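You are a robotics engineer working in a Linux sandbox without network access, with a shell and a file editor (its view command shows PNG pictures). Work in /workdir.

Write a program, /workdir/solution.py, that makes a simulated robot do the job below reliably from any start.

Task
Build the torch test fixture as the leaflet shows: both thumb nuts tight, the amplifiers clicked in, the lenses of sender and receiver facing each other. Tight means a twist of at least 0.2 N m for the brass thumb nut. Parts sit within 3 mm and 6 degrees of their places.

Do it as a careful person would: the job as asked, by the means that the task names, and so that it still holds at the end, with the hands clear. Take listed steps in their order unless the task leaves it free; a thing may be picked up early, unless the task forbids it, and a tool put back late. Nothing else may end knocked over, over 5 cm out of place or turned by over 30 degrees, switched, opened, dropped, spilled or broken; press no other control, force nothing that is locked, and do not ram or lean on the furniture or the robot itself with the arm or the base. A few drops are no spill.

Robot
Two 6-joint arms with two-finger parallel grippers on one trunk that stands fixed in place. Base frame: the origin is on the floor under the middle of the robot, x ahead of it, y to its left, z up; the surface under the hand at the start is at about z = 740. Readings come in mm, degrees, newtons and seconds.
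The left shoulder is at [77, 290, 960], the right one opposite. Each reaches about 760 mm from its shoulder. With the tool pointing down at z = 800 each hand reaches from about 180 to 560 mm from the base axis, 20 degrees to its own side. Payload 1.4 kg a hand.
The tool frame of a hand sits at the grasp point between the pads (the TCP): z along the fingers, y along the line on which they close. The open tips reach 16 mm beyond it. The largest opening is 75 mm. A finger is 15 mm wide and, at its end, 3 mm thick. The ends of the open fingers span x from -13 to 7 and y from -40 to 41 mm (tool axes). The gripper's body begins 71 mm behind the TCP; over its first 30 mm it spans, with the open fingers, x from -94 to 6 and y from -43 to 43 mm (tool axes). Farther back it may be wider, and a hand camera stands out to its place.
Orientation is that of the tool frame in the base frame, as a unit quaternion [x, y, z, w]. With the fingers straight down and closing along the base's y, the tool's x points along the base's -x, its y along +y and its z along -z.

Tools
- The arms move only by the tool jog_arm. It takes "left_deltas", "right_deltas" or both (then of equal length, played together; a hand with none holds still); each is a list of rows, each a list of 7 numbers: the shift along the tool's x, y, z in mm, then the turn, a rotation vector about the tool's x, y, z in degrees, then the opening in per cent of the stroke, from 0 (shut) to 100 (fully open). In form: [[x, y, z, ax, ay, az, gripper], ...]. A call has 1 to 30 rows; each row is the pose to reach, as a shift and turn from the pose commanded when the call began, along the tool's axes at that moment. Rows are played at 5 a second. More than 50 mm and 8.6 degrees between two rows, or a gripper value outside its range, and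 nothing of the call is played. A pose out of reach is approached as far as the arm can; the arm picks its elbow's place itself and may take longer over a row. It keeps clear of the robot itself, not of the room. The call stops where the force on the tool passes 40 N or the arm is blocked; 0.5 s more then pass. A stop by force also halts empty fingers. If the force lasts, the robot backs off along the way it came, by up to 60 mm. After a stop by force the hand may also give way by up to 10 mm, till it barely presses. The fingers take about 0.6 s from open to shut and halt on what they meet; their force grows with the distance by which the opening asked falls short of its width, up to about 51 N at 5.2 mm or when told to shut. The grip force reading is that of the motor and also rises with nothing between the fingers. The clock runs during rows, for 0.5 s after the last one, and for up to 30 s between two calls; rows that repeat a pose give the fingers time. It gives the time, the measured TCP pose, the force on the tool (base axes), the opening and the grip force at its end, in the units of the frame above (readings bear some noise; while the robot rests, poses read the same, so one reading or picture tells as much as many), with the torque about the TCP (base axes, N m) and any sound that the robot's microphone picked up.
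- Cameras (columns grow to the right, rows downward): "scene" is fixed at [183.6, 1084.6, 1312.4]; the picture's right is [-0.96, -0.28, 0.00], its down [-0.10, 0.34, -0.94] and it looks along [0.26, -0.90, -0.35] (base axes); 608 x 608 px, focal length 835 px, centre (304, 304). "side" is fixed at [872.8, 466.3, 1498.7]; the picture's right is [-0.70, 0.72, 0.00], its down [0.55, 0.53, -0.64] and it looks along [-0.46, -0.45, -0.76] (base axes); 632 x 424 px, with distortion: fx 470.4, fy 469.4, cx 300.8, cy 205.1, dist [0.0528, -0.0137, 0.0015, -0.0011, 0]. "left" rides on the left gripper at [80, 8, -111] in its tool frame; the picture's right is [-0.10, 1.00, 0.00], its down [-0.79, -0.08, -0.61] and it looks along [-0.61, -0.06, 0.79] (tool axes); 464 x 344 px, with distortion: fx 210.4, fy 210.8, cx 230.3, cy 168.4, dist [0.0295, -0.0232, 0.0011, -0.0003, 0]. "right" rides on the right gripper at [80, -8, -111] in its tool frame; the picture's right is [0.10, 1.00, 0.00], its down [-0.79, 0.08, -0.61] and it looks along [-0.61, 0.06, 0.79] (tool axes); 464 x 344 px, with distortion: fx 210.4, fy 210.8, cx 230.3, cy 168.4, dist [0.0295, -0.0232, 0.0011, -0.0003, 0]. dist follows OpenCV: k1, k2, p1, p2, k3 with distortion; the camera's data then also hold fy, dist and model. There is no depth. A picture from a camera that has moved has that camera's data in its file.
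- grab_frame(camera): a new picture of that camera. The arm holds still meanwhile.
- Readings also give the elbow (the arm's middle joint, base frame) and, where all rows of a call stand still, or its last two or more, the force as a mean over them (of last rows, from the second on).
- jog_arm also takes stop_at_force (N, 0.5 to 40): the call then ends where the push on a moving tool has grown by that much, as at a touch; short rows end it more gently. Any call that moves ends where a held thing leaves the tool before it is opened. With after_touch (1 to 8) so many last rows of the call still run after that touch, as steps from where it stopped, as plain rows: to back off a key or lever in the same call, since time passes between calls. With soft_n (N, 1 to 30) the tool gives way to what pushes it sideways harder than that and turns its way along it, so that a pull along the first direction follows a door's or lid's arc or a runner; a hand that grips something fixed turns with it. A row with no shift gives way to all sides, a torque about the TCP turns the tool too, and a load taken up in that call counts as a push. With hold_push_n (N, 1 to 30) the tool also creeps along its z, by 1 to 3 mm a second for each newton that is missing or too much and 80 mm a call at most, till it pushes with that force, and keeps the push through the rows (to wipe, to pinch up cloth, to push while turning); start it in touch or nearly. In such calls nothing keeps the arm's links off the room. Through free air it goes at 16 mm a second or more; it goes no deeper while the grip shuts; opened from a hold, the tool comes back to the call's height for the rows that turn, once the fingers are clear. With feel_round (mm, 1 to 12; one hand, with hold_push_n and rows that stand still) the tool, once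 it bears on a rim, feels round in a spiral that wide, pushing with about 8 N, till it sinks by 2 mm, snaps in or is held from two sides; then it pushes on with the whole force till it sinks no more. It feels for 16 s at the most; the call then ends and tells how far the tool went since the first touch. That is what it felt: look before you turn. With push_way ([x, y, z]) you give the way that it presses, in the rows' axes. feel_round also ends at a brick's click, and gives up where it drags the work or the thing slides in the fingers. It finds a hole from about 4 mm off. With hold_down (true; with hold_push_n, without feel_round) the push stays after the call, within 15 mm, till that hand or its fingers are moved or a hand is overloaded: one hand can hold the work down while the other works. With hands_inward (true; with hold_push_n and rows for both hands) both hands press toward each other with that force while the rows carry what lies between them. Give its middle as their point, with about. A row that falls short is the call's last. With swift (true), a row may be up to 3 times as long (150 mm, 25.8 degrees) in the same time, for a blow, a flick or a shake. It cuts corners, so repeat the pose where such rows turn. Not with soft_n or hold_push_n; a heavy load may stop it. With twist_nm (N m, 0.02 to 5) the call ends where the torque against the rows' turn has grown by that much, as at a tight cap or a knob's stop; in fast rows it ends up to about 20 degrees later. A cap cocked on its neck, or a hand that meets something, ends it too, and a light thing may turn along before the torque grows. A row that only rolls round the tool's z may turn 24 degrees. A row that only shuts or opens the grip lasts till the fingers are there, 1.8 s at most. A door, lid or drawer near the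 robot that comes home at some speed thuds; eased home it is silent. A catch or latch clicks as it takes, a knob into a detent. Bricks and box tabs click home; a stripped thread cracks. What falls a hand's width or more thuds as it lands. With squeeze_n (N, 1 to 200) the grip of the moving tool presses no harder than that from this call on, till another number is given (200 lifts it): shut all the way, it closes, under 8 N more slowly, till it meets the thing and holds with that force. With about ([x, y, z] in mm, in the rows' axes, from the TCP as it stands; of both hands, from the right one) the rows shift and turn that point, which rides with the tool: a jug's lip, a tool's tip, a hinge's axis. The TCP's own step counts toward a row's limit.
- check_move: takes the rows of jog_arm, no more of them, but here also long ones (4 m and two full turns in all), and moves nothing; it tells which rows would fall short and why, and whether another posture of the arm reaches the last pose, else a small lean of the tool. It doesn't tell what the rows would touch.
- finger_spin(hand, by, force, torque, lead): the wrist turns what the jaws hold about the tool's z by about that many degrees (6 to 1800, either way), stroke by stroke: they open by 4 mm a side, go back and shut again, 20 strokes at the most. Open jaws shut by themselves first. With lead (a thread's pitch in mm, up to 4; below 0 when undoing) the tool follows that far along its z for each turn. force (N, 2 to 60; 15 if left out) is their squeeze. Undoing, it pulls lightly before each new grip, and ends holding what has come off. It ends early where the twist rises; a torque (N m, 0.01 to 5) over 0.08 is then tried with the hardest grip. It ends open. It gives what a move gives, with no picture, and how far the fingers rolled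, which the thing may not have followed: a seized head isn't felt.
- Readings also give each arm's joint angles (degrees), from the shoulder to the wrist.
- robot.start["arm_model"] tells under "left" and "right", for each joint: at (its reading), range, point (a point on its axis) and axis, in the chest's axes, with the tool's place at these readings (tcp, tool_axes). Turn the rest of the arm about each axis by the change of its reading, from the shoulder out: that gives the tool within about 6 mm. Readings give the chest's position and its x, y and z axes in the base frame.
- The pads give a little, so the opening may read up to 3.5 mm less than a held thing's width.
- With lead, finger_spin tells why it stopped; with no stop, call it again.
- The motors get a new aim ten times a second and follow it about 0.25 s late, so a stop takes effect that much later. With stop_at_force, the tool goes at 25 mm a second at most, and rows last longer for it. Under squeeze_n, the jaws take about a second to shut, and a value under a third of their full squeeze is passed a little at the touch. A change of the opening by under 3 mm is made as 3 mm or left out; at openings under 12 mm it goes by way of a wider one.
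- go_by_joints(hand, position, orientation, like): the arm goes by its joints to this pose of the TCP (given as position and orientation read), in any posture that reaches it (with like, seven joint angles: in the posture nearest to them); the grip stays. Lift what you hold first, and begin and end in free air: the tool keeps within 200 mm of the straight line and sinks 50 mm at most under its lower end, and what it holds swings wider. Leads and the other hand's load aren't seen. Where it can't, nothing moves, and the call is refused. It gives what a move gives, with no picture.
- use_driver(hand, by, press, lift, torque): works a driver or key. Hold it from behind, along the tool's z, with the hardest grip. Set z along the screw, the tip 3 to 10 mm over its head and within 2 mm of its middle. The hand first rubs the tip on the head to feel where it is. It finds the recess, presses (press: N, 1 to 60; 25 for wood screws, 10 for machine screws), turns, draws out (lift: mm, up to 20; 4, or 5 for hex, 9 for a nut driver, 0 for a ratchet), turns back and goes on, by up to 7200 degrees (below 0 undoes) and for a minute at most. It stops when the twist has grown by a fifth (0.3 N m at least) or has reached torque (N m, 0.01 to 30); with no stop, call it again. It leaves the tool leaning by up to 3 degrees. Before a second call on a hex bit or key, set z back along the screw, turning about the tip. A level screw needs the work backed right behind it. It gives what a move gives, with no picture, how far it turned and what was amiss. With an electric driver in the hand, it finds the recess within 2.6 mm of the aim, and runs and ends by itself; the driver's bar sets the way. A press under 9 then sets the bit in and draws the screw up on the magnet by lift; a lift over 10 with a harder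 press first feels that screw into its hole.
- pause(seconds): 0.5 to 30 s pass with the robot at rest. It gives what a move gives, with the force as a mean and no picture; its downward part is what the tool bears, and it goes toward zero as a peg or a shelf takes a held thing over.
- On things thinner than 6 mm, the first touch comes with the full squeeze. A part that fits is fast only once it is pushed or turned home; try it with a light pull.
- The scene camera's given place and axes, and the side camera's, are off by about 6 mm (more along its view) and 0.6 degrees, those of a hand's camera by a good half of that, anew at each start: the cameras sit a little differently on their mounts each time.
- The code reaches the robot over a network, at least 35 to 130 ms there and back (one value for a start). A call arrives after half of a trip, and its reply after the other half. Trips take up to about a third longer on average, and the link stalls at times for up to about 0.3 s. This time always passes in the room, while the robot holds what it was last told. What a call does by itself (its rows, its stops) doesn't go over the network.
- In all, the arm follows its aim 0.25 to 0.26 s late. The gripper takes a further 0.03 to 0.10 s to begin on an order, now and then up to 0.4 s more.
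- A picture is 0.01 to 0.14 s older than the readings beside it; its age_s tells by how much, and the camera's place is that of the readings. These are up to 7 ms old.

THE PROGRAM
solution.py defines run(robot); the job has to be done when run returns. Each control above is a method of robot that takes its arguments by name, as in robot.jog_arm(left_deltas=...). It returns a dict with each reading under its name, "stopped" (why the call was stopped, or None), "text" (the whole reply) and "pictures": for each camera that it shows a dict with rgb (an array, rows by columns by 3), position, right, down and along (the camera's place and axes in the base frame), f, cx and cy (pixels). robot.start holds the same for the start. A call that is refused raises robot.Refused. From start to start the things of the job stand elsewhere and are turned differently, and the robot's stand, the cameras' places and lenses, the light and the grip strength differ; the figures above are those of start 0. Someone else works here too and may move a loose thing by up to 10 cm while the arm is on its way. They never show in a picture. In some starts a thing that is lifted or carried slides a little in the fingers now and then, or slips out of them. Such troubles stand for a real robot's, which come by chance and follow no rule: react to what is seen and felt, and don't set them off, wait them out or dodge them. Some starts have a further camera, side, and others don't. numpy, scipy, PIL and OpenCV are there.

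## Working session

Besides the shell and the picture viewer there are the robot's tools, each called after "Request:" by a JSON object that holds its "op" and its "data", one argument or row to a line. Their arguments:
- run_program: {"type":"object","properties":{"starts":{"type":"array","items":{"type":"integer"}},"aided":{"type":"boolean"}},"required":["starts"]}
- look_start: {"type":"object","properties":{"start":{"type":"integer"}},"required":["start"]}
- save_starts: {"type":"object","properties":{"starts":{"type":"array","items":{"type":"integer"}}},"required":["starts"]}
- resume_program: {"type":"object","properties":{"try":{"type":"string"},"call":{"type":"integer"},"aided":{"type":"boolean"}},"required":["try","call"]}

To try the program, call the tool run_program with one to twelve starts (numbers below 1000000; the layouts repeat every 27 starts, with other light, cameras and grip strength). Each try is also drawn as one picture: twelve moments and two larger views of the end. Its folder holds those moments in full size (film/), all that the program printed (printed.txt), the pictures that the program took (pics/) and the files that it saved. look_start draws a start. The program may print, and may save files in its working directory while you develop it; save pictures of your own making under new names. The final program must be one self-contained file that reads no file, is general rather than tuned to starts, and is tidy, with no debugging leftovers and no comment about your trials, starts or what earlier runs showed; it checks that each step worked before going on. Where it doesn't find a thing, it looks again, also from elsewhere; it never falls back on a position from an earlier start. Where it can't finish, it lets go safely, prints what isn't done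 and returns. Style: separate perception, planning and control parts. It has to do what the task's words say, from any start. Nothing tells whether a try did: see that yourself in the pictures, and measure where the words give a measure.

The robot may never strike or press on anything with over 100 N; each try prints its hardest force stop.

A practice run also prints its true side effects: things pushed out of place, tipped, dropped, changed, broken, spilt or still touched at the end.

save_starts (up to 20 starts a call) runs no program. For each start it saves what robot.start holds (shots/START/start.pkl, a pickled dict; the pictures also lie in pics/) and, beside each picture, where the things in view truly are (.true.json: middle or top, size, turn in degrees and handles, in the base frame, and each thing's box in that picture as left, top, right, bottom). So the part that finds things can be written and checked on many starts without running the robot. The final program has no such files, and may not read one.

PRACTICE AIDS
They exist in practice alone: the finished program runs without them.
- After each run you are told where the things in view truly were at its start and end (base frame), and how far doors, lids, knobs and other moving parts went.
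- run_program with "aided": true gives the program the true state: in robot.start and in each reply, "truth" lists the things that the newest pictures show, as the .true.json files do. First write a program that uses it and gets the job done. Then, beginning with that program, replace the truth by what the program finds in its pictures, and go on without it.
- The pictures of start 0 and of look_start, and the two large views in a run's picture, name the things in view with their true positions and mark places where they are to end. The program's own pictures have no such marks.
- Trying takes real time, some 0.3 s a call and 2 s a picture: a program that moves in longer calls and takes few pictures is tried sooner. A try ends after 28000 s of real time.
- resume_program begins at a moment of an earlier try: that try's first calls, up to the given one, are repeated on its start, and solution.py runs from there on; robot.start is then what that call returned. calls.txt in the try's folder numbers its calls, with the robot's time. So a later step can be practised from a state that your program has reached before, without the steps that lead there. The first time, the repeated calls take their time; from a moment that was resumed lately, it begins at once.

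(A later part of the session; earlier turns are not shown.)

View /workdir/v/t7.png

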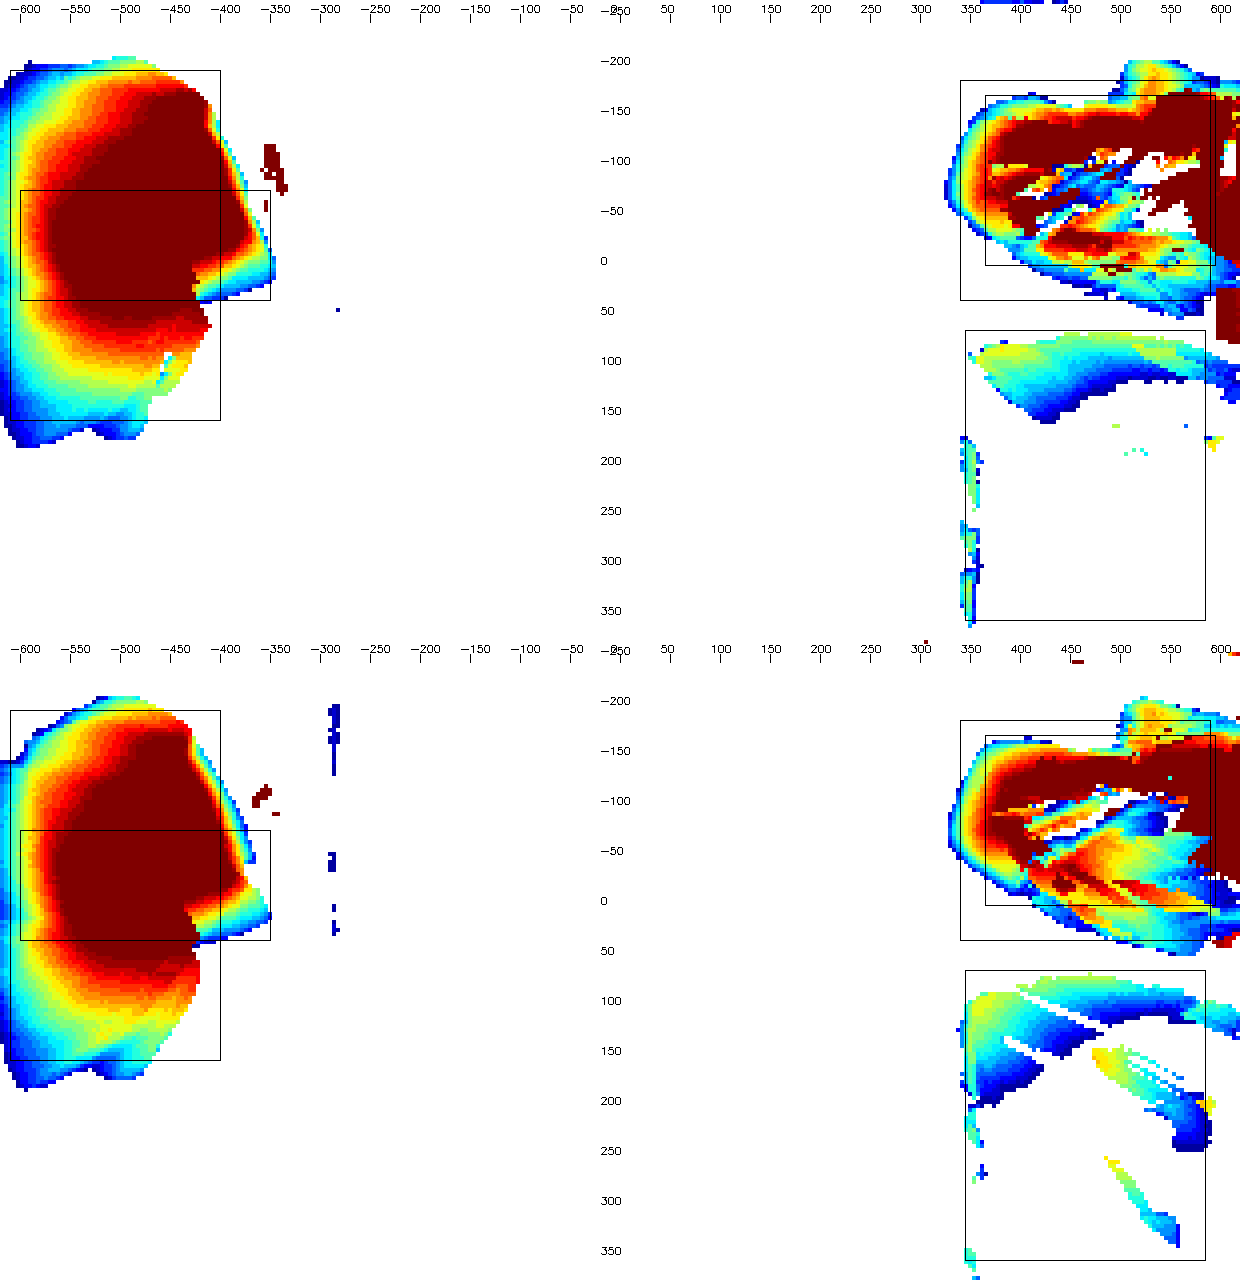

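```bash
cd /workdir && wc -l src/*.py && cat src/0_head.py src/a_geometry.py src/b_things.py
```

```text
    11 src/0_head.py
   243 src/a_geometry.py
   169 src/b_things.py
   217 src/c_arm.py
   294 src/d_vision.py
   257 src/e_find.py
   223 src/f_eyes.py
   287 src/g_plan.py
   208 src/h_control.py
   164 src/i_workplace.py
   284 src/j_skills.py
   104 src/k_job.py
  2461 total
"""Builds the torch test fixture with two arms."""
import collections
import copy
import functools
import itertools
from dataclasses import dataclass, field, replace

import cv2
import numpy as np
from scipy.spatial.transform import Rotation

# ----------------------------------------------------------------------------
# Geometry: poses, solids and rays (mm and degrees)
# ----------------------------------------------------------------------------
EX, EY, EZ = np.eye(3)


def unit(v):
    v = np.asarray(v, float)
    return v / np.maximum(np.linalg.norm(v, axis=-1, keepdims=True), 1e-12)


def turn(vector):
    """Rotation matrices of rotation vectors."""
    return Rotation.from_rotvec(np.array(vector, float), degrees=True).as_matrix()


def turn_vector(rotation):
    return Rotation.from_matrix(rotation).as_rotvec(degrees=True)


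def about(axis, angle):
    """Rotation matrices about a coordinate axis (0, 1 or 2)."""
    angle = np.radians(angle)
    i, j = (axis + 1) % 3, (axis + 2) % 3
    r = np.zeros(np.shape(angle) + (3, 3))
    r[..., axis, axis] = 1
    r[..., i, i] = r[..., j, j] = np.cos(angle)
    r[..., j, i] = np.sin(angle)
    r[..., i, j] = -np.sin(angle)
    return r


def pose(position=(0, 0, 0), rotation=np.eye(3)):
    position, rotation = np.asarray(position, float), np.asarray(rotation, float)
    t = np.zeros(np.broadcast_shapes(position.shape[:-1], rotation.shape[:-2]) + (4, 4))
    t[..., :3, :3], t[..., :3, 3], t[..., 3, 3] = rotation, position, 1
    return t


def inverse(t):
    back = np.swapaxes(t[..., :3, :3], -1, -2)
    return pose(-(back @ t[..., :3, 3:])[..., 0], back)


def apply(t, points):
    return np.asarray(points, float) @ np.swapaxes(t[..., :3, :3], -1, -2) + (
        t[:3, 3] if t.ndim == 2 else t[..., None, :3, 3])


def shifted(t, shift):
    out = np.array(t)
    out[..., :3, 3] += shift
    return out


def nudged(t, twist):
    """A pose shifted by twist[:3] and turned about its own origin by twist[3:], in outer axes."""
    twist = np.asarray(twist, float)
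    return pose(t[..., :3, 3] + twist[..., :3], turn(twist[..., 3:]) @ t[..., :3, :3])


def twist_between(a, b):
    rotation = b[..., :3, :3] @ np.swapaxes(a[..., :3, :3], -1, -2)
    return np.concatenate([b[..., :3, 3] - a[..., :3, 3], turn_vector(rotation)], -1)


def carry_over(offset):
    """Takes a twist about one point to the same twist about a point that lies offset from it."""
    matrix = np.eye(6)
    matrix[:3, 3:] = np.radians(np.cross(np.eye(3), offset)).T
    return matrix


def doubt_of(shift, rotation, axes=np.eye(3)):
    """The covariance of a twist, from its deviations along and about the given axes."""
    both = np.kron(np.eye(2), axes) * np.r_[np.ones(3) * shift, np.ones(3) * rotation]
    return both @ both.T


def angle_between(a, b):
    return np.degrees(np.arccos(np.clip(np.sum(unit(a) * unit(b), -1), -1, 1)))


def swing(a, b):
    """The smallest rotation that takes direction a to direction b."""
    axis = np.cross(a, b)
    if np.linalg.norm(axis) < 1e-9:
        axis = np.cross(a, EX if abs(a[0]) < 0.9 else EY)
    return turn(unit(axis) * angle_between(a, b))


class Shape:
    """A union of boxes and cylinders, each of one material."""

    FIELDS = ("round", "axes", "centre", "half", "material")

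    def __init__(self, *arrays):
        self.round, self.axes, self.centre, self.half, self.material = arrays

    def __len__(self):
        return len(self.round)

    def __add__(self, other):
        return Shape(*(np.concatenate([getattr(self, f), getattr(other, f)]) for f in self.FIELDS))

    def __getitem__(self, which):
        return Shape(*(getattr(self, f)[which] for f in self.FIELDS))

    def at(self, t):
        return Shape(self.round, t[:3, :3] @ self.axes, apply(t, self.centre), self.half, self.material)

    def grown(self, margin):
        return Shape(self.round, self.axes, self.centre, self.half + margin, self.material)

    def cast(self, origin, rays):
        """Distance to, and index of, the first solid on each unit ray (inf and -1 for none)."""
        offset = self.centre - origin
        miss = np.sum(offset ** 2, 1) - (rays @ offset.T) ** 2
        ray, solid = np.nonzero(miss < np.sum(self.half ** 2, 1))
        o = -np.einsum("mi,mij->mj", offset, self.axes)[solid]
        d = np.einsum("ni,nij->nj", rays[ray], self.axes[solid])
        d[np.abs(d) < 1e-9] = 1e-9
        half = self.half[solid]
        near, far = (-np.sign(d) * half - o) / d, (np.sign(d) * half - o) / d
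        a = d[:, 0] ** 2 + d[:, 1] ** 2
        b = (o[:, 0] * d[:, 0] + o[:, 1] * d[:, 1]) / a
        square = b ** 2 - (o[:, 0] ** 2 + o[:, 1] ** 2 - half[:, 0] ** 2) / a
        root, curved = np.sqrt(np.abs(square)), self.round[solid]
        enter = np.where(curved, np.maximum(-b - root, near[:, 2]), near.max(1))
        leave = np.where(curved, np.minimum(-b + root, far[:, 2]), far.min(1))
        hits = np.flatnonzero((enter < leave) & (enter > 0) & (~curved | (square > 0)))
        hits = hits[np.argsort(-enter[hits])]
        depth, index = np.full(len(rays), np.inf), np.full(len(rays), -1)
        depth[ray[hits]], index[ray[hits]] = enter[hits], solid[hits]
        return depth, index

    def distance(self, points, limit=60.0):
        """Signed distance from each point to the shape, up to a limit."""
        flat = np.ascontiguousarray(points.reshape(-1, 3).T, np.float32)
        best = np.full(flat.shape[1], limit, np.float32)
        reach = np.einsum("nij,nj->ni", np.abs(self.axes), self.half) + limit
        low, high = np.float32(self.centre - reach), np.float32(self.centre + reach)
        for i in np.flatnonzero(np.all((low < flat.max(1, initial=-1e9)) & (high > flat.min(1, initial=1e9)), 1)):
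            near = np.flatnonzero(np.all((flat > low[i, :, None]) & (flat < high[i, :, None]), 0))
            out = np.abs(self.axes[i].T @ (flat[:, near] - self.centre[i, :, None]))
            if self.round[i]:
                out[0], out[1] = np.sqrt(out[0] ** 2 + out[1] ** 2), -1e3
            out -= self.half[i, :, None]
            gap = np.sqrt(np.sum(np.maximum(out, 0) ** 2, 0)) + np.minimum(out.max(0), 0)
            best[near] = np.minimum(best[near], gap)
        return best.reshape(points.shape[:-1])

    def lowest(self):
        upward = np.abs(self.axes[:, 2]) * self.half
        drop = np.where(self.round, np.hypot(upward[:, 0], upward[:, 1]) + upward[:, 2], upward.sum(1))
        return np.min(self.centre[:, 2] - drop)

    def skin(self, rings=3):
        """Points on rings round each solid."""
        angle = np.radians(np.arange(0, 360, 45))
        circle = np.c_[np.cos(angle), np.sin(angle)]
        points = []
        for curved, axes, centre, half in zip(self.round, self.axes, self.centre, self.half):
            grid = np.array(list(itertools.product(*(np.linspace(-1, 1, 3 + int(h / 16) // 2 * 2) for h in half[:2]))))
            ring = circle if curved else grid[np.abs(grid).max(1) == 1]
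            local = [np.c_[ring, np.full(len(ring), z)] for z in np.linspace(-1, 1, rings)]
            points.append(np.concatenate(local) * half @ axes.T + centre)
        return np.concatenate(points)

    def outline(self, eye, spacing, creases=False):
        """Points, tangents and solid indices along all that could be an edge when seen from eye.

        The spacing is an angle in radians; creases are the edges between two faces that both show."""
        points, tangents, owners = [], [], []
        for i, (curved, axes, centre, half) in enumerate(zip(self.round, self.axes, self.centre, self.half)):
            local_eye = (eye - centre) @ axes
            step = spacing * max(np.linalg.norm(local_eye), 100.0)
            p, t = (rim_lines if curved else box_lines)(half, local_eye, step, np.logical_or if creases else np.logical_xor)
            points.append(p @ axes.T + centre)
            tangents.append(t @ axes.T)
            owners.append(np.full(len(p), i))
        return np.concatenate(points), np.concatenate(tangents), np.concatenate(owners)


def spread(half_length, step):
    count = int(2 * half_length / step + 0.4)
    return (np.arange(count) - (count - 1) / 2) * (2 * half_length / (count + 0.6))


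def box_lines(half, eye, step, is_edge):
    points, tangents = [np.zeros((0, 3))], [np.zeros((0, 3))]
    for axis in range(3):
        i, j = (axis + 1) % 3, (axis + 2) % 3
        along = spread(half[axis], step)
        for a, b in ((1, 1), (1, -1), (-1, 1), (-1, -1)):
            if is_edge(a * eye[i] > half[i], b * eye[j] > half[j]):
                p = np.empty((len(along), 3))
                p[:, axis], p[:, i], p[:, j] = along, a * half[i], b * half[j]
                points.append(p)
                tangents.append(np.tile(np.eye(3)[axis], (len(p), 1)))
    return np.concatenate(points), np.concatenate(tangents)


def rim_lines(half, eye, step, is_edge):
    radius, height = half[0], half[2]
    angle = np.linspace(0, 2 * np.pi, max(int(2 * np.pi * radius / step), 6), endpoint=False)
    out = np.c_[np.cos(angle), np.sin(angle), 0 * angle]
    facing = out @ eye > radius
    points, tangents = [], []
    for end in (1, -1):
        rim = out[is_edge(facing, end * eye[2] > height)]
        points.append(rim * radius + EZ * end * height)
        tangents.append(np.c_[-rim[:, 1], rim[:, 0], rim[:, 2]])
    away = np.hypot(eye[0], eye[1])
    for side in (1, -1) if away > radius * 1.05 else ():
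        a = np.arctan2(eye[1], eye[0]) + side * np.arccos(radius / away)
        along = spread(height, step)
        points.append(np.outer(along, EZ) + [radius * np.cos(a), radius * np.sin(a), 0])
        tangents.append(np.tile(EZ, (len(along), 1)))
    return np.concatenate(points), np.concatenate(tangents)


def solid(curved, centre, half, material, axes=np.eye(3)):
    return Shape(np.array([curved]), np.array([axes], float), np.array([centre], float),
                 np.array([half], float), np.array([MATERIAL[material]]))


def box(x, y, length, width, low, high, material):
    return solid(False, (x, y, (low + high) / 2), (length / 2, width / 2, (high - low) / 2), material)


def cylinder(x, y, diameter, low, high, material):
    return solid(True, (x, y, (low + high) / 2), (diameter / 2, diameter / 2, (high - low) / 2), material)


def frame(x, y, length, width, wall, low, high, material):
    """Four walls round an opening of the given length and width."""
    return union([box(x + s * (length + wall) / 2, y, wall, width + 2 * wall, low, high, material) for s in (1, -1)]
                 + [box(x, y + s * (width + wall) / 2, length + 2 * wall, wall, low, high, material) for s in (1, -1)])


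def union(shapes):
    return functools.reduce(Shape.__add__, shapes)
# ----------------------------------------------------------------------------
# The things of the job, in the fixture's frame: origin under the middle of the base, x away from the robot
# ----------------------------------------------------------------------------
COLOURS = dict(room=(0, 0, 0), table=(190, 190, 165), mat=(105, 105, 110), cradle=(105, 105, 110),
               base=(155, 160, 160), black=(45, 45, 45), plate=(60, 60, 60), hole=(20, 20, 20), steel=(170, 170, 170),
               red=(180, 55, 45), brass=(150, 115, 30), orange=(215, 115, 45), green=(60, 135, 70),
               yellow=(200, 200, 85), blue=(45, 70, 125), white=(215, 215, 210), glass=(165, 170, 180),
               bore=(100, 100, 100), paper=(215, 215, 205), cloth=(0, 0, 0))
MATERIAL = {name: i for i, name in enumerate(COLOURS)}
VIVID = ("red", "brass", "orange", "green", "yellow", "blue")


def expected_step(inner, outer):
    """The colour step at an edge between two materials: weights for a signed step, or one for a step of any sign."""
    step = np.subtract(COLOURS[inner], COLOURS[outer], dtype=float)
    if inner == outer or {inner, outer} & {"cloth"}:
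        return np.zeros(4)
    if inner == "bore":
        return np.array([-0.58, -0.58, -0.58, 0])
    if inner in VIVID or outer in VIVID:
        return np.r_[unit(step - step.mean()) * 1.2, 0]
    if inner == "glass":
        return np.r_[[-1.2, -0.6, 1.8] if outer == "table" else [0.5, 0.5, 0.5], 0]
    if {inner, outer} & {"steel", "white"}:
        return np.array([0, 0, 0, 0.58])
    return np.r_[unit(step) * 0.58 * (np.linalg.norm(step) > 20 and outer != "room"), 0]


CONTRAST = np.array([[expected_step(inner, outer) for outer in COLOURS] for inner in COLOURS])
TABLE_TOP, MAT_TOP, BASE_TOP = 740.0, 748.0, 762.0
SOCKETS = ((-32.8, -100.3), (33.3, -100.3))
SLOTS = ((-41.8, 15.0), (-41.8, 85.0))
SHORT_STUDS, LONG_STUDS = ((-1.0, -35.0), (33.0, 115.0)), ((-1.0, 115.0), (33.0, -35.0))
SOCKET_TOP, SLOT_TOP, SHORT_STUD_TOP, LONG_STUD_TOP = 776.1, 768.0, 793.0, 805.0
TABLE = box(150, 105, 800, 1590, 700, TABLE_TOP, "table")
WALL = box(0, -740, 1600, 100, 700, 1600, "room")
CLOTHS = union([box(215, 465, 290, 240, TABLE_TOP, 786, "cloth"), box(-70, 465, 220, 250, TABLE_TOP, 785, "cloth"),
                box(-80, 480, 170, 230, TABLE_TOP, 815, "cloth"), box(-15, -475, 110, 250, TABLE_TOP, 775, "cloth"),
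                box(-15, -505, 350, 210, TABLE_TOP, 815, "cloth")])
ROBOT_STAND = union([box(65, 0, 200, 870, 792, 853, "room"), cylinder(0, 0, 90, 853, 1600, "room")]
                    + [cylinder(60, y, 116, 853, 1030, "room") for y in (-300, 300)])  # in the base frame
LEAFLET_WIDTH, LEAFLET_HEIGHT, LEAFLET_LEAN = 420.0, 300.0, 31.0
MAT = box(-60, 0, 279.8, 579.8, TABLE_TOP, MAT_TOP, "mat")
CRADLES = union([box(39, y, 25, 25, MAT_TOP, 755, "cradle") for y in (-253, -199)]
                + [box(-150, y, 74, 10, MAT_TOP, 760, "cradle") for y in (-55, 55)])
BASE = union(
    [box(0, 0, 111.9, 269.9, MAT_TOP, BASE_TOP - 0.1, "cradle"), box(0, 0, 112, 270, BASE_TOP - 0.1, BASE_TOP, "base")]
    + [frame(x, y, 19, 19, 4, BASE_TOP, SOCKET_TOP, "black") for x, y in SOCKETS]
    + [frame(x, y, 15, 41, 3, BASE_TOP, SLOT_TOP, "black") for x, y in SLOTS])
STUDS = union([cylinder(x, y, 6, BASE_TOP, SHORT_STUD_TOP, "steel") for x, y in SHORT_STUDS]
              + [cylinder(x, y, 6, BASE_TOP, LONG_STUD_TOP, "steel") for x, y in LONG_STUDS])
PLATE_ON_CRADLES = pose((-150, 0, 764))

PAD_CENTRE = np.array([-1.0, 0.0, 7.0])
PAD_DEPTHS, LAST_RESORT = {2.0: 0.0, 7.0: 0.04, 10.0: 0.12, 12.5: 0.3}, 1.0


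def pinches(axes, width, centres, penalty=0.0, angles=range(0, 360, 5), depths=PAD_DEPTHS):
    """Rows of (tool pose, width, penalty) for closing along an axis of a part, with the fingers from all sides."""
    rows = []
    for axis, (centre, off_centre), angle, depth in itertools.product(axes, centres.items(), angles, depths):
        down = -EZ if abs(axis[2]) < 0.5 else EX
        rotation = np.c_[np.cross(axis, down), axis, down] @ about(1, angle)
        rows.append((pose(centre - rotation @ (-1, 0, depth), rotation), width, penalty + off_centre + depths[depth]))
    return rows


def heights(*levels):
    """Points on a part's axis to pinch at, the first being the best."""
    return {(0, 0, z): 0.06 * i for i, z in enumerate(levels)}


def turns(count, end_for_end=False):
    """The poses that leave a part looking the same."""
    spun = pose(rotation=about(2, np.arange(count) * 360 / count))
    return np.concatenate([spun, spun @ pose(rotation=about(1, 180))]) if end_for_end else spun


class Kind:
    """A sort of part, about its middle and with z up as built in.

    Symmetries are the turns that change nothing, look-alikes those that change little, downs the ways it can rest."""

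    def __init__(self, name, colour, weight, shape, symmetries, look_alikes, downs, grasps):
        self.name, self.colour, self.weight, self.shape = name, colour, weight, shape
        self.symmetries, self.is_round = symmetries, len(symmetries) >= 24
        self.look_alikes = look_alikes[np.trace(look_alikes, axis1=1, axis2=2) < 3.9]
        self.rests = [swing(np.array(down, float), -EZ) for down in downs]
        self.grasps, self.widths, self.penalties = map(np.array, zip(*grasps))
        self.bottom, self.skin = shape.lowest(), shape.skin()
        self.radius = np.linalg.norm(self.skin, axis=1).max()
        self.patch = shape.centre[shape.material == MATERIAL[colour]][0]

    def offset(self, a, b):
        """The shift from one pose to another, and the turn in degrees that symmetry leaves between them."""
        if self.is_round:
            angle = angle_between(a[:3, 2], (b @ self.symmetries)[:, :3, 2])
        else:
            angle = np.linalg.norm(twist_between(a, b @ self.symmetries)[:, 3:], axis=1)
        return b[:3, 3] - a[:3, 3], angle.min()


def sensor(name, colour):
    lens = solid(True, (15.3, 0, 6.3), (5, 5, 3), "black", about(1, 90))
    return Kind(name, colour, 0.15, box(0, 0, 24.6, 24.6, -13, 13, colour) + lens + box(0, 0, 19, 19, -13.02, -12, "bore"),
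                turns(1), pose(rotation=Rotation.create_group("O").as_matrix()), (-EZ, EZ, -EX, EY, -EY),
                pinches((EY, -EY), 24.6, heights(2)) + pinches((EZ, -EZ), 26, heights(0), 0.2)
                + pinches((EX, -EX), 30.6, {(3, 0, 6): 0}, 0.4))


def end_to_end(length):
    """Pinches along a round or square part's axis, which serve to fetch it out of a tight corner."""
    return pinches((EZ, -EZ), length, heights(0), LAST_RESORT, range(0, 90, 5))


BUFFER = Kind("buffer", "red", 0.05, cylinder(0, 0, 16, -10, 10, "red") + cylinder(0, 0, 7, -10.02, 10.02, "hole"),
              turns(24, True), turns(1), (-EZ, EX), pinches([EY], 16, heights(2, 5, -1)) + end_to_end(20))
PLATE = Kind("nest plate", "plate", 1.3, union(
    [box(0, 0, 56, 176, -4, 4, "plate"), cylinder(0, 28, 34.6, 3, 4.02, "hole"), cylinder(0, -28, 28.6, 3, 4.02, "hole")]
    + [cylinder(x, y, 7.1, 3, 4.02, "hole") for x in (-17, 17) for y in (-75, 75)]), turns(1), turns(2), [-EZ],
    pinches((EX, -EX), 56, {(0, y, 0): abs(y) / 100 for y in (0, 15, -15, 30, -30)}, 0, range(-45, 46, 5),
            {4.0: 0, 8.0: 0.05})
    + pinches((EY, -EY), 24.4, {(0, -1.5, 0): 0}, LAST_RESORT, range(-40, 41, 5), {9.0: 0}))
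NUT = Kind("brass thumb nut", "brass", 0.55, cylinder(0, 0, 26, -3, 9, "brass") + cylinder(0, 0, 16, -9, -3, "brass")
           + cylinder(0, 0, 6, -9.02, 9.02, "hole"), turns(24), turns(1, True), (-EZ, EZ, EX),
           pinches([EY], 26, heights(3.5)) + end_to_end(18))
AMPLIFIER = Kind("fibre amplifier", "yellow", 0.2, box(0, 0, 14, 40, -13.5, 13.5, "yellow"), turns(2), turns(1, True),
                 (-EZ, EZ, EX), pinches([EY], 40, heights(4, 0)) + pinches([EX], 14, heights(5), 0.1)
                 + pinches((EZ, -EZ), 27, heights(0), LAST_RESORT))
NEST = Kind("head nest", "blue", 0.3, cylinder(0, 0, 50, -3, 14, "blue") + cylinder(0, 0, 27.5, -14, -3, "blue"),
            turns(24), turns(1, True), (-EZ, EZ, EX), pinches([EY], 50, heights(6)))
HOLDER = Kind("barrel holder", "white", 0.5, cylinder(0, 0, 42, -24, 36, "white")
              + cylinder(0, 0, 33.4, -36, -24, "white") + cylinder(0, 0, 34, -19, 36.02, "bore"),
              turns(24), turns(1, True), (-EZ, EZ, EX), pinches([EY], 42, heights(8, 22, -6)))
GAUGE = Kind("setting gauge", "green", 1.8, cylinder(0, 0, 32.8, -46, 24, "steel") + cylinder(0, 0, 22.4, 24, 46, "green"),
             turns(24), turns(1), (-EZ, EX),
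             pinches([EY], 22.4, heights(37), 0.1, range(-65, 66, 5), {7.0: 0, 10.0: 0.1})
             + pinches([EY], 32.8, heights(-5, 12)))
POST = Kind("acrylic post", "glass", 0.25, box(0, 0, 17.8, 17.8, -33, 33, "glass"), turns(4, True), turns(1), (-EZ, EX),
            pinches([EY], 17.8, heights(10, 22, 0)) + end_to_end(66))
SENDER, RECEIVER = sensor("beam sender", "orange"), sensor("beam receiver", "green")
STOCK = {PLATE: 1, NEST: 1, SENDER: 1, AMPLIFIER: 2, NUT: 2, BUFFER: 4, GAUGE: 1, RECEIVER: 1, HOLDER: 1, POST: 2}


@dataclass(eq=False)
class Seat:
    """A place of the leaflet: travel is the way from first touch to home, host the seat of the part it rests in."""
    kind: Kind
    centre: tuple
    travel: float
    host: object = None
    yaw: float = 0.0
    steepest: float = 60.0

    @property
    def pose(self):
        return pose(self.centre, about(2, self.yaw))


def leaflet_steps():
    buffers = [Seat(BUFFER, (x, y, 772), top - BASE_TOP) for top, studs in
               ((SHORT_STUD_TOP, SHORT_STUDS), (LONG_STUD_TOP, LONG_STUDS)) for x, y in studs]
    plate = Seat(PLATE, (16, 40, 786), 23)
    holder = Seat(HOLDER, (16, 68, 814), 12, plate)
    posts = [Seat(POST, (x, y, 795), 14) for x, y in SOCKETS]
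    return (buffers + [plate] + [Seat(NUT, (x, y, 799), 15) for x, y in LONG_STUDS]
            + [Seat(AMPLIFIER, (x, y, 775.5), 6, steepest=38) for x, y in SLOTS]
            + [Seat(NEST, (16, 12, 792.5), 11.5, plate), holder, Seat(GAUGE, (16, 68, 841), 55, holder)] + posts[::-1]
            + [Seat(RECEIVER, (*SOCKETS[1], 828), 13, posts[1], 180), Seat(SENDER, (*SOCKETS[0], 828), 13, posts[0])])
```

```bash
cd /workdir && cat src/g_plan.py
```

```text
# ----------------------------------------------------------------------------
# Planning: grasps, regrasps and ways through the air
# ----------------------------------------------------------------------------
FINGER_ROOM, HOVER, MOVE_COST = 12.0, 30.0, 1.5
TALLEST_LOOSE = 845.0
CORNERS = np.r_[[0, 4, 49, 45], len(FINGER) + np.array([0, 4, 49, 45]), 2 * len(FINGER) + np.array([0, 4, 5, 9, 18])]


def tilt_of(tools):
    return angle_between(tools[..., :3, 2], -EZ)


def way_out(tools):
    """The steepest direction in which open fingers slide off a part."""
    return unit(EZ - tools[..., :3, 1] * tools[..., 2:3, 1])


def posture_costs(arm, tools):
    """How awkward each tool pose is for an arm: inf where it is out of reach."""
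    q = arm.calibration.rough_joints(tools)
    room = np.minimum(joint_room(q), joint_room(arm.calibration.rough_joints(shifted(tools, HOVER * EZ))) + 2)
    reach_left = UPPER_ARM * FOREARM / (UPPER_ARM + FOREARM) * (1 - np.cos(np.radians(q[..., 2] - ELBOW_BEND)))
    cost = (0.5 * (tilt_of(tools) / 45) ** 2 + 0.6 * np.clip(1 - room / 16, 0, 1) ** 2 + 0.1 * (q[..., 5] / 100) ** 2
            + 1.3 * np.exp(-reach_left / 13) + arm.wariness(q))
    return np.where(room > 2.5, cost, np.inf)


@dataclass(eq=False)
class Spot:
    """A pose of a part, with the cost of holding it there by each hand, symmetry and grasp."""
    pose: np.ndarray
    costs: np.ndarray
    checked: bool = False


class GraspPlanner:
    """Finds the cheapest chain of grasps that takes a part to a seat, by way of rests on the mat if need be.

    If a hand holds the part, its grasp comes first among all, and is allowed a tighter fit."""

    def __init__(self, arms, bench, part, last_resorts=False):
        self.arms, self.bench, self.kind = arms, bench, part.kind
        usable = (self.kind.penalties < LAST_RESORT) | last_resorts
        self.grasps, self.penalties = self.kind.grasps[usable], self.kind.penalties[usable]
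        self.widths, self.allowances = self.kind.widths[usable], np.zeros(usable.sum())
        for arm in arms:
            if arm.held is part:
                self.grasps, self.penalties = np.r_[[inverse(arm.in_hand)], self.grasps], np.r_[0, self.penalties]
                self.widths, self.allowances = np.r_[arm.opening - 3, self.widths], np.r_[2.0, self.allowances]
        self.openings, scene = np.minimum(self.widths + FINGER_ROOM, 74), bench.shape(part)
        is_floor = np.isin(scene.material, (MATERIAL["table"], MATERIAL["mat"]))
        self.floor, self.things = scene[is_floor], scene[~is_floor]

    def tools(self, place):
        """The tool poses for each symmetry and grasp."""
        return place @ self.kind.symmetries[:, None] @ self.grasps

    def best_tool(self, spot, hand, grasp):
        return self.tools(spot.pose)[np.argmin(spot.costs[hand, :, grasp]), grasp]

    def spot(self, place, floor=TABLE_TOP):
        """Rates all grasps at a pose by reach, by their height over a level floor and by how the weight twists them."""
        tools = self.tools(place)
        costs = np.full((len(self.arms),) + tools.shape[:2], np.inf, np.float32)
        symmetry, grasp = np.nonzero(tools[..., 2, 2] < -0.42)
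        balls = apply(tools[symmetry, grasp], gripper_balls("left", self.openings)[:, CORNERS][grasp])
        gaps = balls[..., 2] - RADII[CORNERS] - floor - np.where(FINGERS[CORNERS], 0, 3)
        clear = gaps.min(1, initial=50) + self.allowances[grasp] > 0
        symmetry, grasp = symmetry[clear], grasp[clear]
        held = tools[symmetry, grasp]
        levers = np.sum(np.cross(place[:3, 3] - (held @ pose(PAD_CENTRE))[:, :3, 3], EZ) * held[:, :3, 1], 1)
        for cost, arm in zip(costs, self.arms):
            cost[symmetry, grasp] = (posture_costs(arm, held) + self.penalties[grasp] / 2
                                     + (levers * self.kind.weight / 70) ** 2)
        return Spot(place, costs)

    def check(self, spot):
        """Adds what the things round a spot cost to its grasps."""
        for cost, arm in zip(spot.costs, self.arms):
            symmetry, grasp = np.nonzero(np.isfinite(cost))
            tools, openings = self.tools(spot.pose)[symmetry, grasp], self.openings[grasp]
            floor = ball_gaps(arm.hand, tools, openings, self.floor) - np.where(FINGERS, 0, 4)
            things = ball_gaps(arm.hand, tools, openings, self.things, 16.0) - np.where(FINGERS, 0.5, 4)
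            aslant = (np.abs(tools[:, 2, 1]) > 0.15) & (things.min(1, initial=50) > -2)
            leaving = shifted(tools[aslant], 20 * way_out(tools[aslant]))
            things[aslant] = np.minimum(things[aslant], ball_gaps(arm.hand, leaving, openings[aslant], self.things))
            own = body_room(arm.hand, arm.calibration.rough_joints(tools), openings) - 2 * BODY_ROOM
            floor, things = floor.min(1, initial=50), np.minimum(things.min(1, initial=50), own)
            cost[symmetry, grasp] += np.where(np.minimum(floor, things) + self.allowances[grasp] > 0, 0.3 * np.exp(
                -np.maximum(floor, 0) / 1.5) + 1.2 * np.exp(-np.maximum(things, 0) / 3), np.inf)
        spot.checked = True

    def rests(self):
        """Spots on clear stretches of the mat, for each way up and each heading of the part."""
        points = np.mgrid[-170:51:20, -260:261:20, MAT_TOP + 12:MAT_TOP + 13].reshape(3, -1).T
        room, spots = self.things.distance(points, 90.0), []
        merit = np.where(room > np.linalg.norm(self.kind.skin[:, :2], axis=1).max() + 14, room, -np.inf)
        between = np.mean([arm.calibration.stand[:3, 3] for arm in self.arms], 0) + 340 * EX
        merit = merit - 0.15 * np.linalg.norm((points - between)[:, :2], axis=1)
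        for _ in range(4):
            point = points[np.argmax(merit)]
            if not np.isfinite(merit.max()):
                break
            merit[np.linalg.norm(points - point, axis=1) < 85] = -np.inf
            for rest in self.kind.rests:
                upright = abs(rest[2, 2]) > 0.9
                height = MAT_TOP - self.kind.shape.at(pose(rotation=rest)).lowest()
                for yaw in [0] if upright and self.kind.is_round else range(0, 360, 20):
                    place = pose((*point[:2], height), about(2, yaw) @ rest)
                    if self.things.distance(apply(place, self.kind.skin)).min() > 8:
                        spots.append(self.spot(place, MAT_TOP))
                        spots[-1].costs += 0.4 * (self.kind.is_round and not upright)
        return spots

    def chain(self, start, spots):
        """The cheapest way from a start on to spots[0], as (cost, [(hand, grasp, spot)])."""
        while True:
            costs = np.array([spot.costs.min(1).ravel() for spot in spots])
            to_go, following = costs[0] + MOVE_COST, np.zeros(costs.shape[1], int)
            for _ in range(3):
                via = costs + (costs + to_go).min(1)[:, None] + MOVE_COST
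                following, to_go = np.where(via.min(0) < to_go, via.argmin(0), following), np.minimum(to_go, via.min(0))
            here, moves = start.costs.min(1).ravel(), []
            total = np.min(here + to_go)
            if not np.isfinite(total):
                return total, []
            while not moves or moves[-1][2] is not spots[0]:
                held = np.argmin(here + to_go)
                moves.append((*divmod(held, len(self.grasps)), spots[following[held]]))
                here = costs[following[held]]
            unchecked = {spot for spot in [start] + [move[2] for move in moves] if not spot.checked}
            if not unchecked:
                return total, moves
            for spot in unchecked:
                self.check(spot)

    def route(self, start, seat):
        """The cost and the moves from a start to a seat, and the seat's spot."""
        goal = self.spot(self.bench.goal(seat))
        goal.costs += np.maximum(tilt_of(self.tools(goal.pose)) - seat.steepest, 0) / 4
        cost, moves = self.chain(start, [goal])
        if cost > 2 * MOVE_COST + 1:
            cost, moves = self.chain(start, [goal] + self.rests())
        return cost, moves, goal


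@dataclass
class Pick:
    """The first grasp of a part on the way to its seat, and the cost of the whole way."""
    cost: float
    arm: object
    tool: np.ndarray
    width: float


def plan_pick(arms, bench, part, seat):
    for last_resorts in (False, True):
        planner = GraspPlanner(arms, bench, part, last_resorts)
        start = planner.spot(part.pose)
        cost, moves, _ = planner.route(start, seat)
        if moves:
            hand, grasp, _ = moves[0]
            return Pick(cost, arms[hand], planner.best_tool(start, hand, grasp), planner.widths[grasp])
    return None


def plan_place(arms, bench, arm, seat):
    """The pose to take a held part to next, and whether that is its seat; None if there is no way on."""
    for last_resorts in (False, True):
        planner = GraspPlanner(arms, bench, arm.held, last_resorts)
        start = Spot(None, np.full((len(arms), 1, len(planner.grasps)), np.inf), checked=True)
        start.costs[arms.index(arm), 0, 0] = 0
        _, moves, goal = planner.route(start, seat)
        if moves:
            hand, grasp, spot = moves[0]
            return planner.best_tool(spot, hand, grasp) @ arm.in_hand, spot is goal
    return None


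def plan_rest(bench, arm):
    """A pose on the mat in which the held part can be left; None if there is none."""
    planner = GraspPlanner([arm], bench, arm.held)
    for spot in sorted(planner.rests(), key=lambda spot: spot.costs[0, :, 0].min())[:20]:
        planner.check(spot)
        if np.isfinite(spot.costs[0, :, 0].min()):
            return planner.best_tool(spot, 0, 0) @ arm.in_hand
    return None


def plan_stroke(arms, bench, nut):
    """The arm, its first pose about the nut's middle, and the sweep of the longest easy stroke clockwise."""
    planner, best = GraspPlanner(arms, bench, nut), (0, None)
    spot = planner.spot(pose(nut.position))
    planner.check(spot)
    for arm, costs in zip(arms, spot.costs):
        for length in range(2, 14):
            stretches = np.mean([np.roll(costs, k, 0) for k in range(length + 1)], 0)
            first = np.unravel_index(np.argmin(stretches), stretches.shape)
            merit = np.log(length) + 3 - stretches[first]
            if merit > best[0]:
                best = merit, (arm, shifted(planner.tools(spot.pose)[first], -nut.position), length * 360 / len(NUT.symmetries))
    return best[1]


def easing(steps):
    """Shares of a way, one a row, that speed up and slow down smoothly and take about so many rows at top speed."""
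    count = int(steps) + 2
    speed = np.minimum(np.minimum(np.arange(count) + 0.5, count - np.arange(count) - 0.7), 1.5)
    return np.cumsum(speed) / speed.sum()


def eased(start, end, step):
    """Postures from start to end, one a row; step is the top speed in mm."""
    tools = tool_at(np.linspace(start, end, 5))
    twists = twist_between(tools[:-1], tools[1:])
    length = max(np.linalg.norm(twists[:, :3], axis=1).sum(), 5.5 * np.linalg.norm(twists[:, 3:], axis=1).sum())
    return start + np.outer(easing(length / step), end - start)


def way_room(arm, postures, scene, opening=None):
    """The least room between the scene and the gripper, with what it holds, at each posture."""
    tools = arm.calibration.tool(postures, 0)
    room = np.minimum(ball_gaps(arm.hand, tools, np.full(len(tools), opening or arm.opening), scene, 32.0).min(1),
                      1.5 * body_room(arm.hand, postures, opening or arm.opening))
    if arm.held:
        room = np.minimum(room, scene.distance(apply(tools @ arm.in_hand, arm.held.kind.skin)).min(1))
    return room


def plan_hover(arm, tool, scene, opening=None, least=20):
    """The posture least far off a tool pose that gives the hand room, if it can be with the elbow as at that pose."""
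    final, postures = arm.calibration.joints(tool, 0), []
    for height in range(least, least + 111, 8):
        target = shifted(tool, height * EZ + (0 if arm.held else min(height, 30) * (way_out(tool) - EZ)))
        q = arm.posture_for(target, free=LIGHT_JOINTS, weights=(1, 1, 1, 0.1, 0.1, 0.1), start=final)
        if np.linalg.norm(twist_between(arm.calibration.tool(q, 0), target)) > 3.5:
            q = arm.posture_for(target, start=final)
        postures.append((way_room(arm, q[None], scene, opening)[0] - 0.04 * height, q))
        if postures[-1][0] > 11:
            break
    return max(postures, key=lambda posture: posture[0])[1]


def plan_way(arm, goal, scene, opening=None):
    """Corner postures for a way to a goal posture that keeps clear of the scene; None if there is none.

    On a long way, an empty hand passes over all that may stand loose on the table."""
    ends, best = np.array([arm.q, goal]), (-np.inf, None)
    opening, end_tools = max(opening or 0, arm.opening), tool_at(ends)
    end_room, levels = way_room(arm, ends, scene, opening) - 1, end_tools[:, 2, 3]
    is_long = np.linalg.norm(np.diff(end_tools[:, :2, 3], axis=0)) > 60 and not arm.held
    lowest = max(levels.min(), (TALLEST_LOOSE + 25 - arm.calibration.stand[2, 3]) if is_long else -np.inf)
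    for rise, pull in ((0, 0), (20, 0), (40, 0), (65, 0), (95, 0), (110, 60), (160, 40), (200, 110)):
        tools = shifted(end_tools, np.outer(np.maximum(lowest + rise - levels, 0), EZ)
                        - pull * unit(end_tools[:, :3, 3] * (1, 1, 0)))
        corners = np.array([ends[0], *np.clip(joints_for(tools), JOINT_LOW, JOINT_HIGH), goal])
        postures = np.concatenate([eased(a, b, 9.0) for a, b in zip(corners, corners[1:])])
        away = np.linalg.norm((tool_at(postures)[:, None, :2, 3] - end_tools[:, :2, 3]), axis=2)
        wanted = np.minimum(28, (np.minimum(end_room, 14) + 0.5 * away).min(1))
        room = way_room(arm, postures, scene, opening)
        if np.min(room - wanted) > best[0] and room.min() > min(end_room.min() - 2, 6):
            best = np.min(room - wanted), corners[1:]
        if best[0] > 0:
            break
    return best[1]


def plan_view(arm, point, distance, scene, keep_out, earlier=()):
    """The cost and posture of a clear look at a point, unlike the earlier directions of view; None if there is none."""
    bearing = point - arm.calibration.stand[:3, 3]
    yaw, tilt, stretch = np.mgrid[-105:106:15, -40:51:10, 1:1.7:0.2].reshape(3, -1)
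    rotations = about(2, np.degrees(np.arctan2(bearing[1], bearing[0])) + yaw) @ about(1, -tilt) @ DOWN
    mount = arm.calibration.camera_in_tool
    sights = rotations @ mount[:3, :3] @ unit((0, -0.38, 1))
    tools = pose(point - sights * distance * stretch[:, None] - rotations @ mount[:3, 3], rotations)
    postures, eyes = arm.calibration.rough_joints(tools), apply(tools, mount[None, :3, 3])[:, 0]
    lines = point + (eyes - point)[:, None] * np.linspace(0.25, 1, 12)[:, None]
    good = np.flatnonzero((joint_room(postures) > 6) & (scene.distance(lines).min(1) > 8))
    good = good[way_room(arm, postures[good], keep_out) > 15] if len(good) else good
    if not len(good):
        return np.inf, None
    costs = 3 * (stretch - 1) + ((angle_between(sights, -EZ) - 35) / 35) ** 2 + np.abs(postures - arm.q).max(1) / 300
    costs += 2 * arm.wariness(postures)
    for sight in earlier:
        costs += 1.5 * np.exp(-(angle_between(sights, sight) / 30) ** 2)
    best = good[np.argmin(costs[good])]
    return costs[best], postures[best]
```

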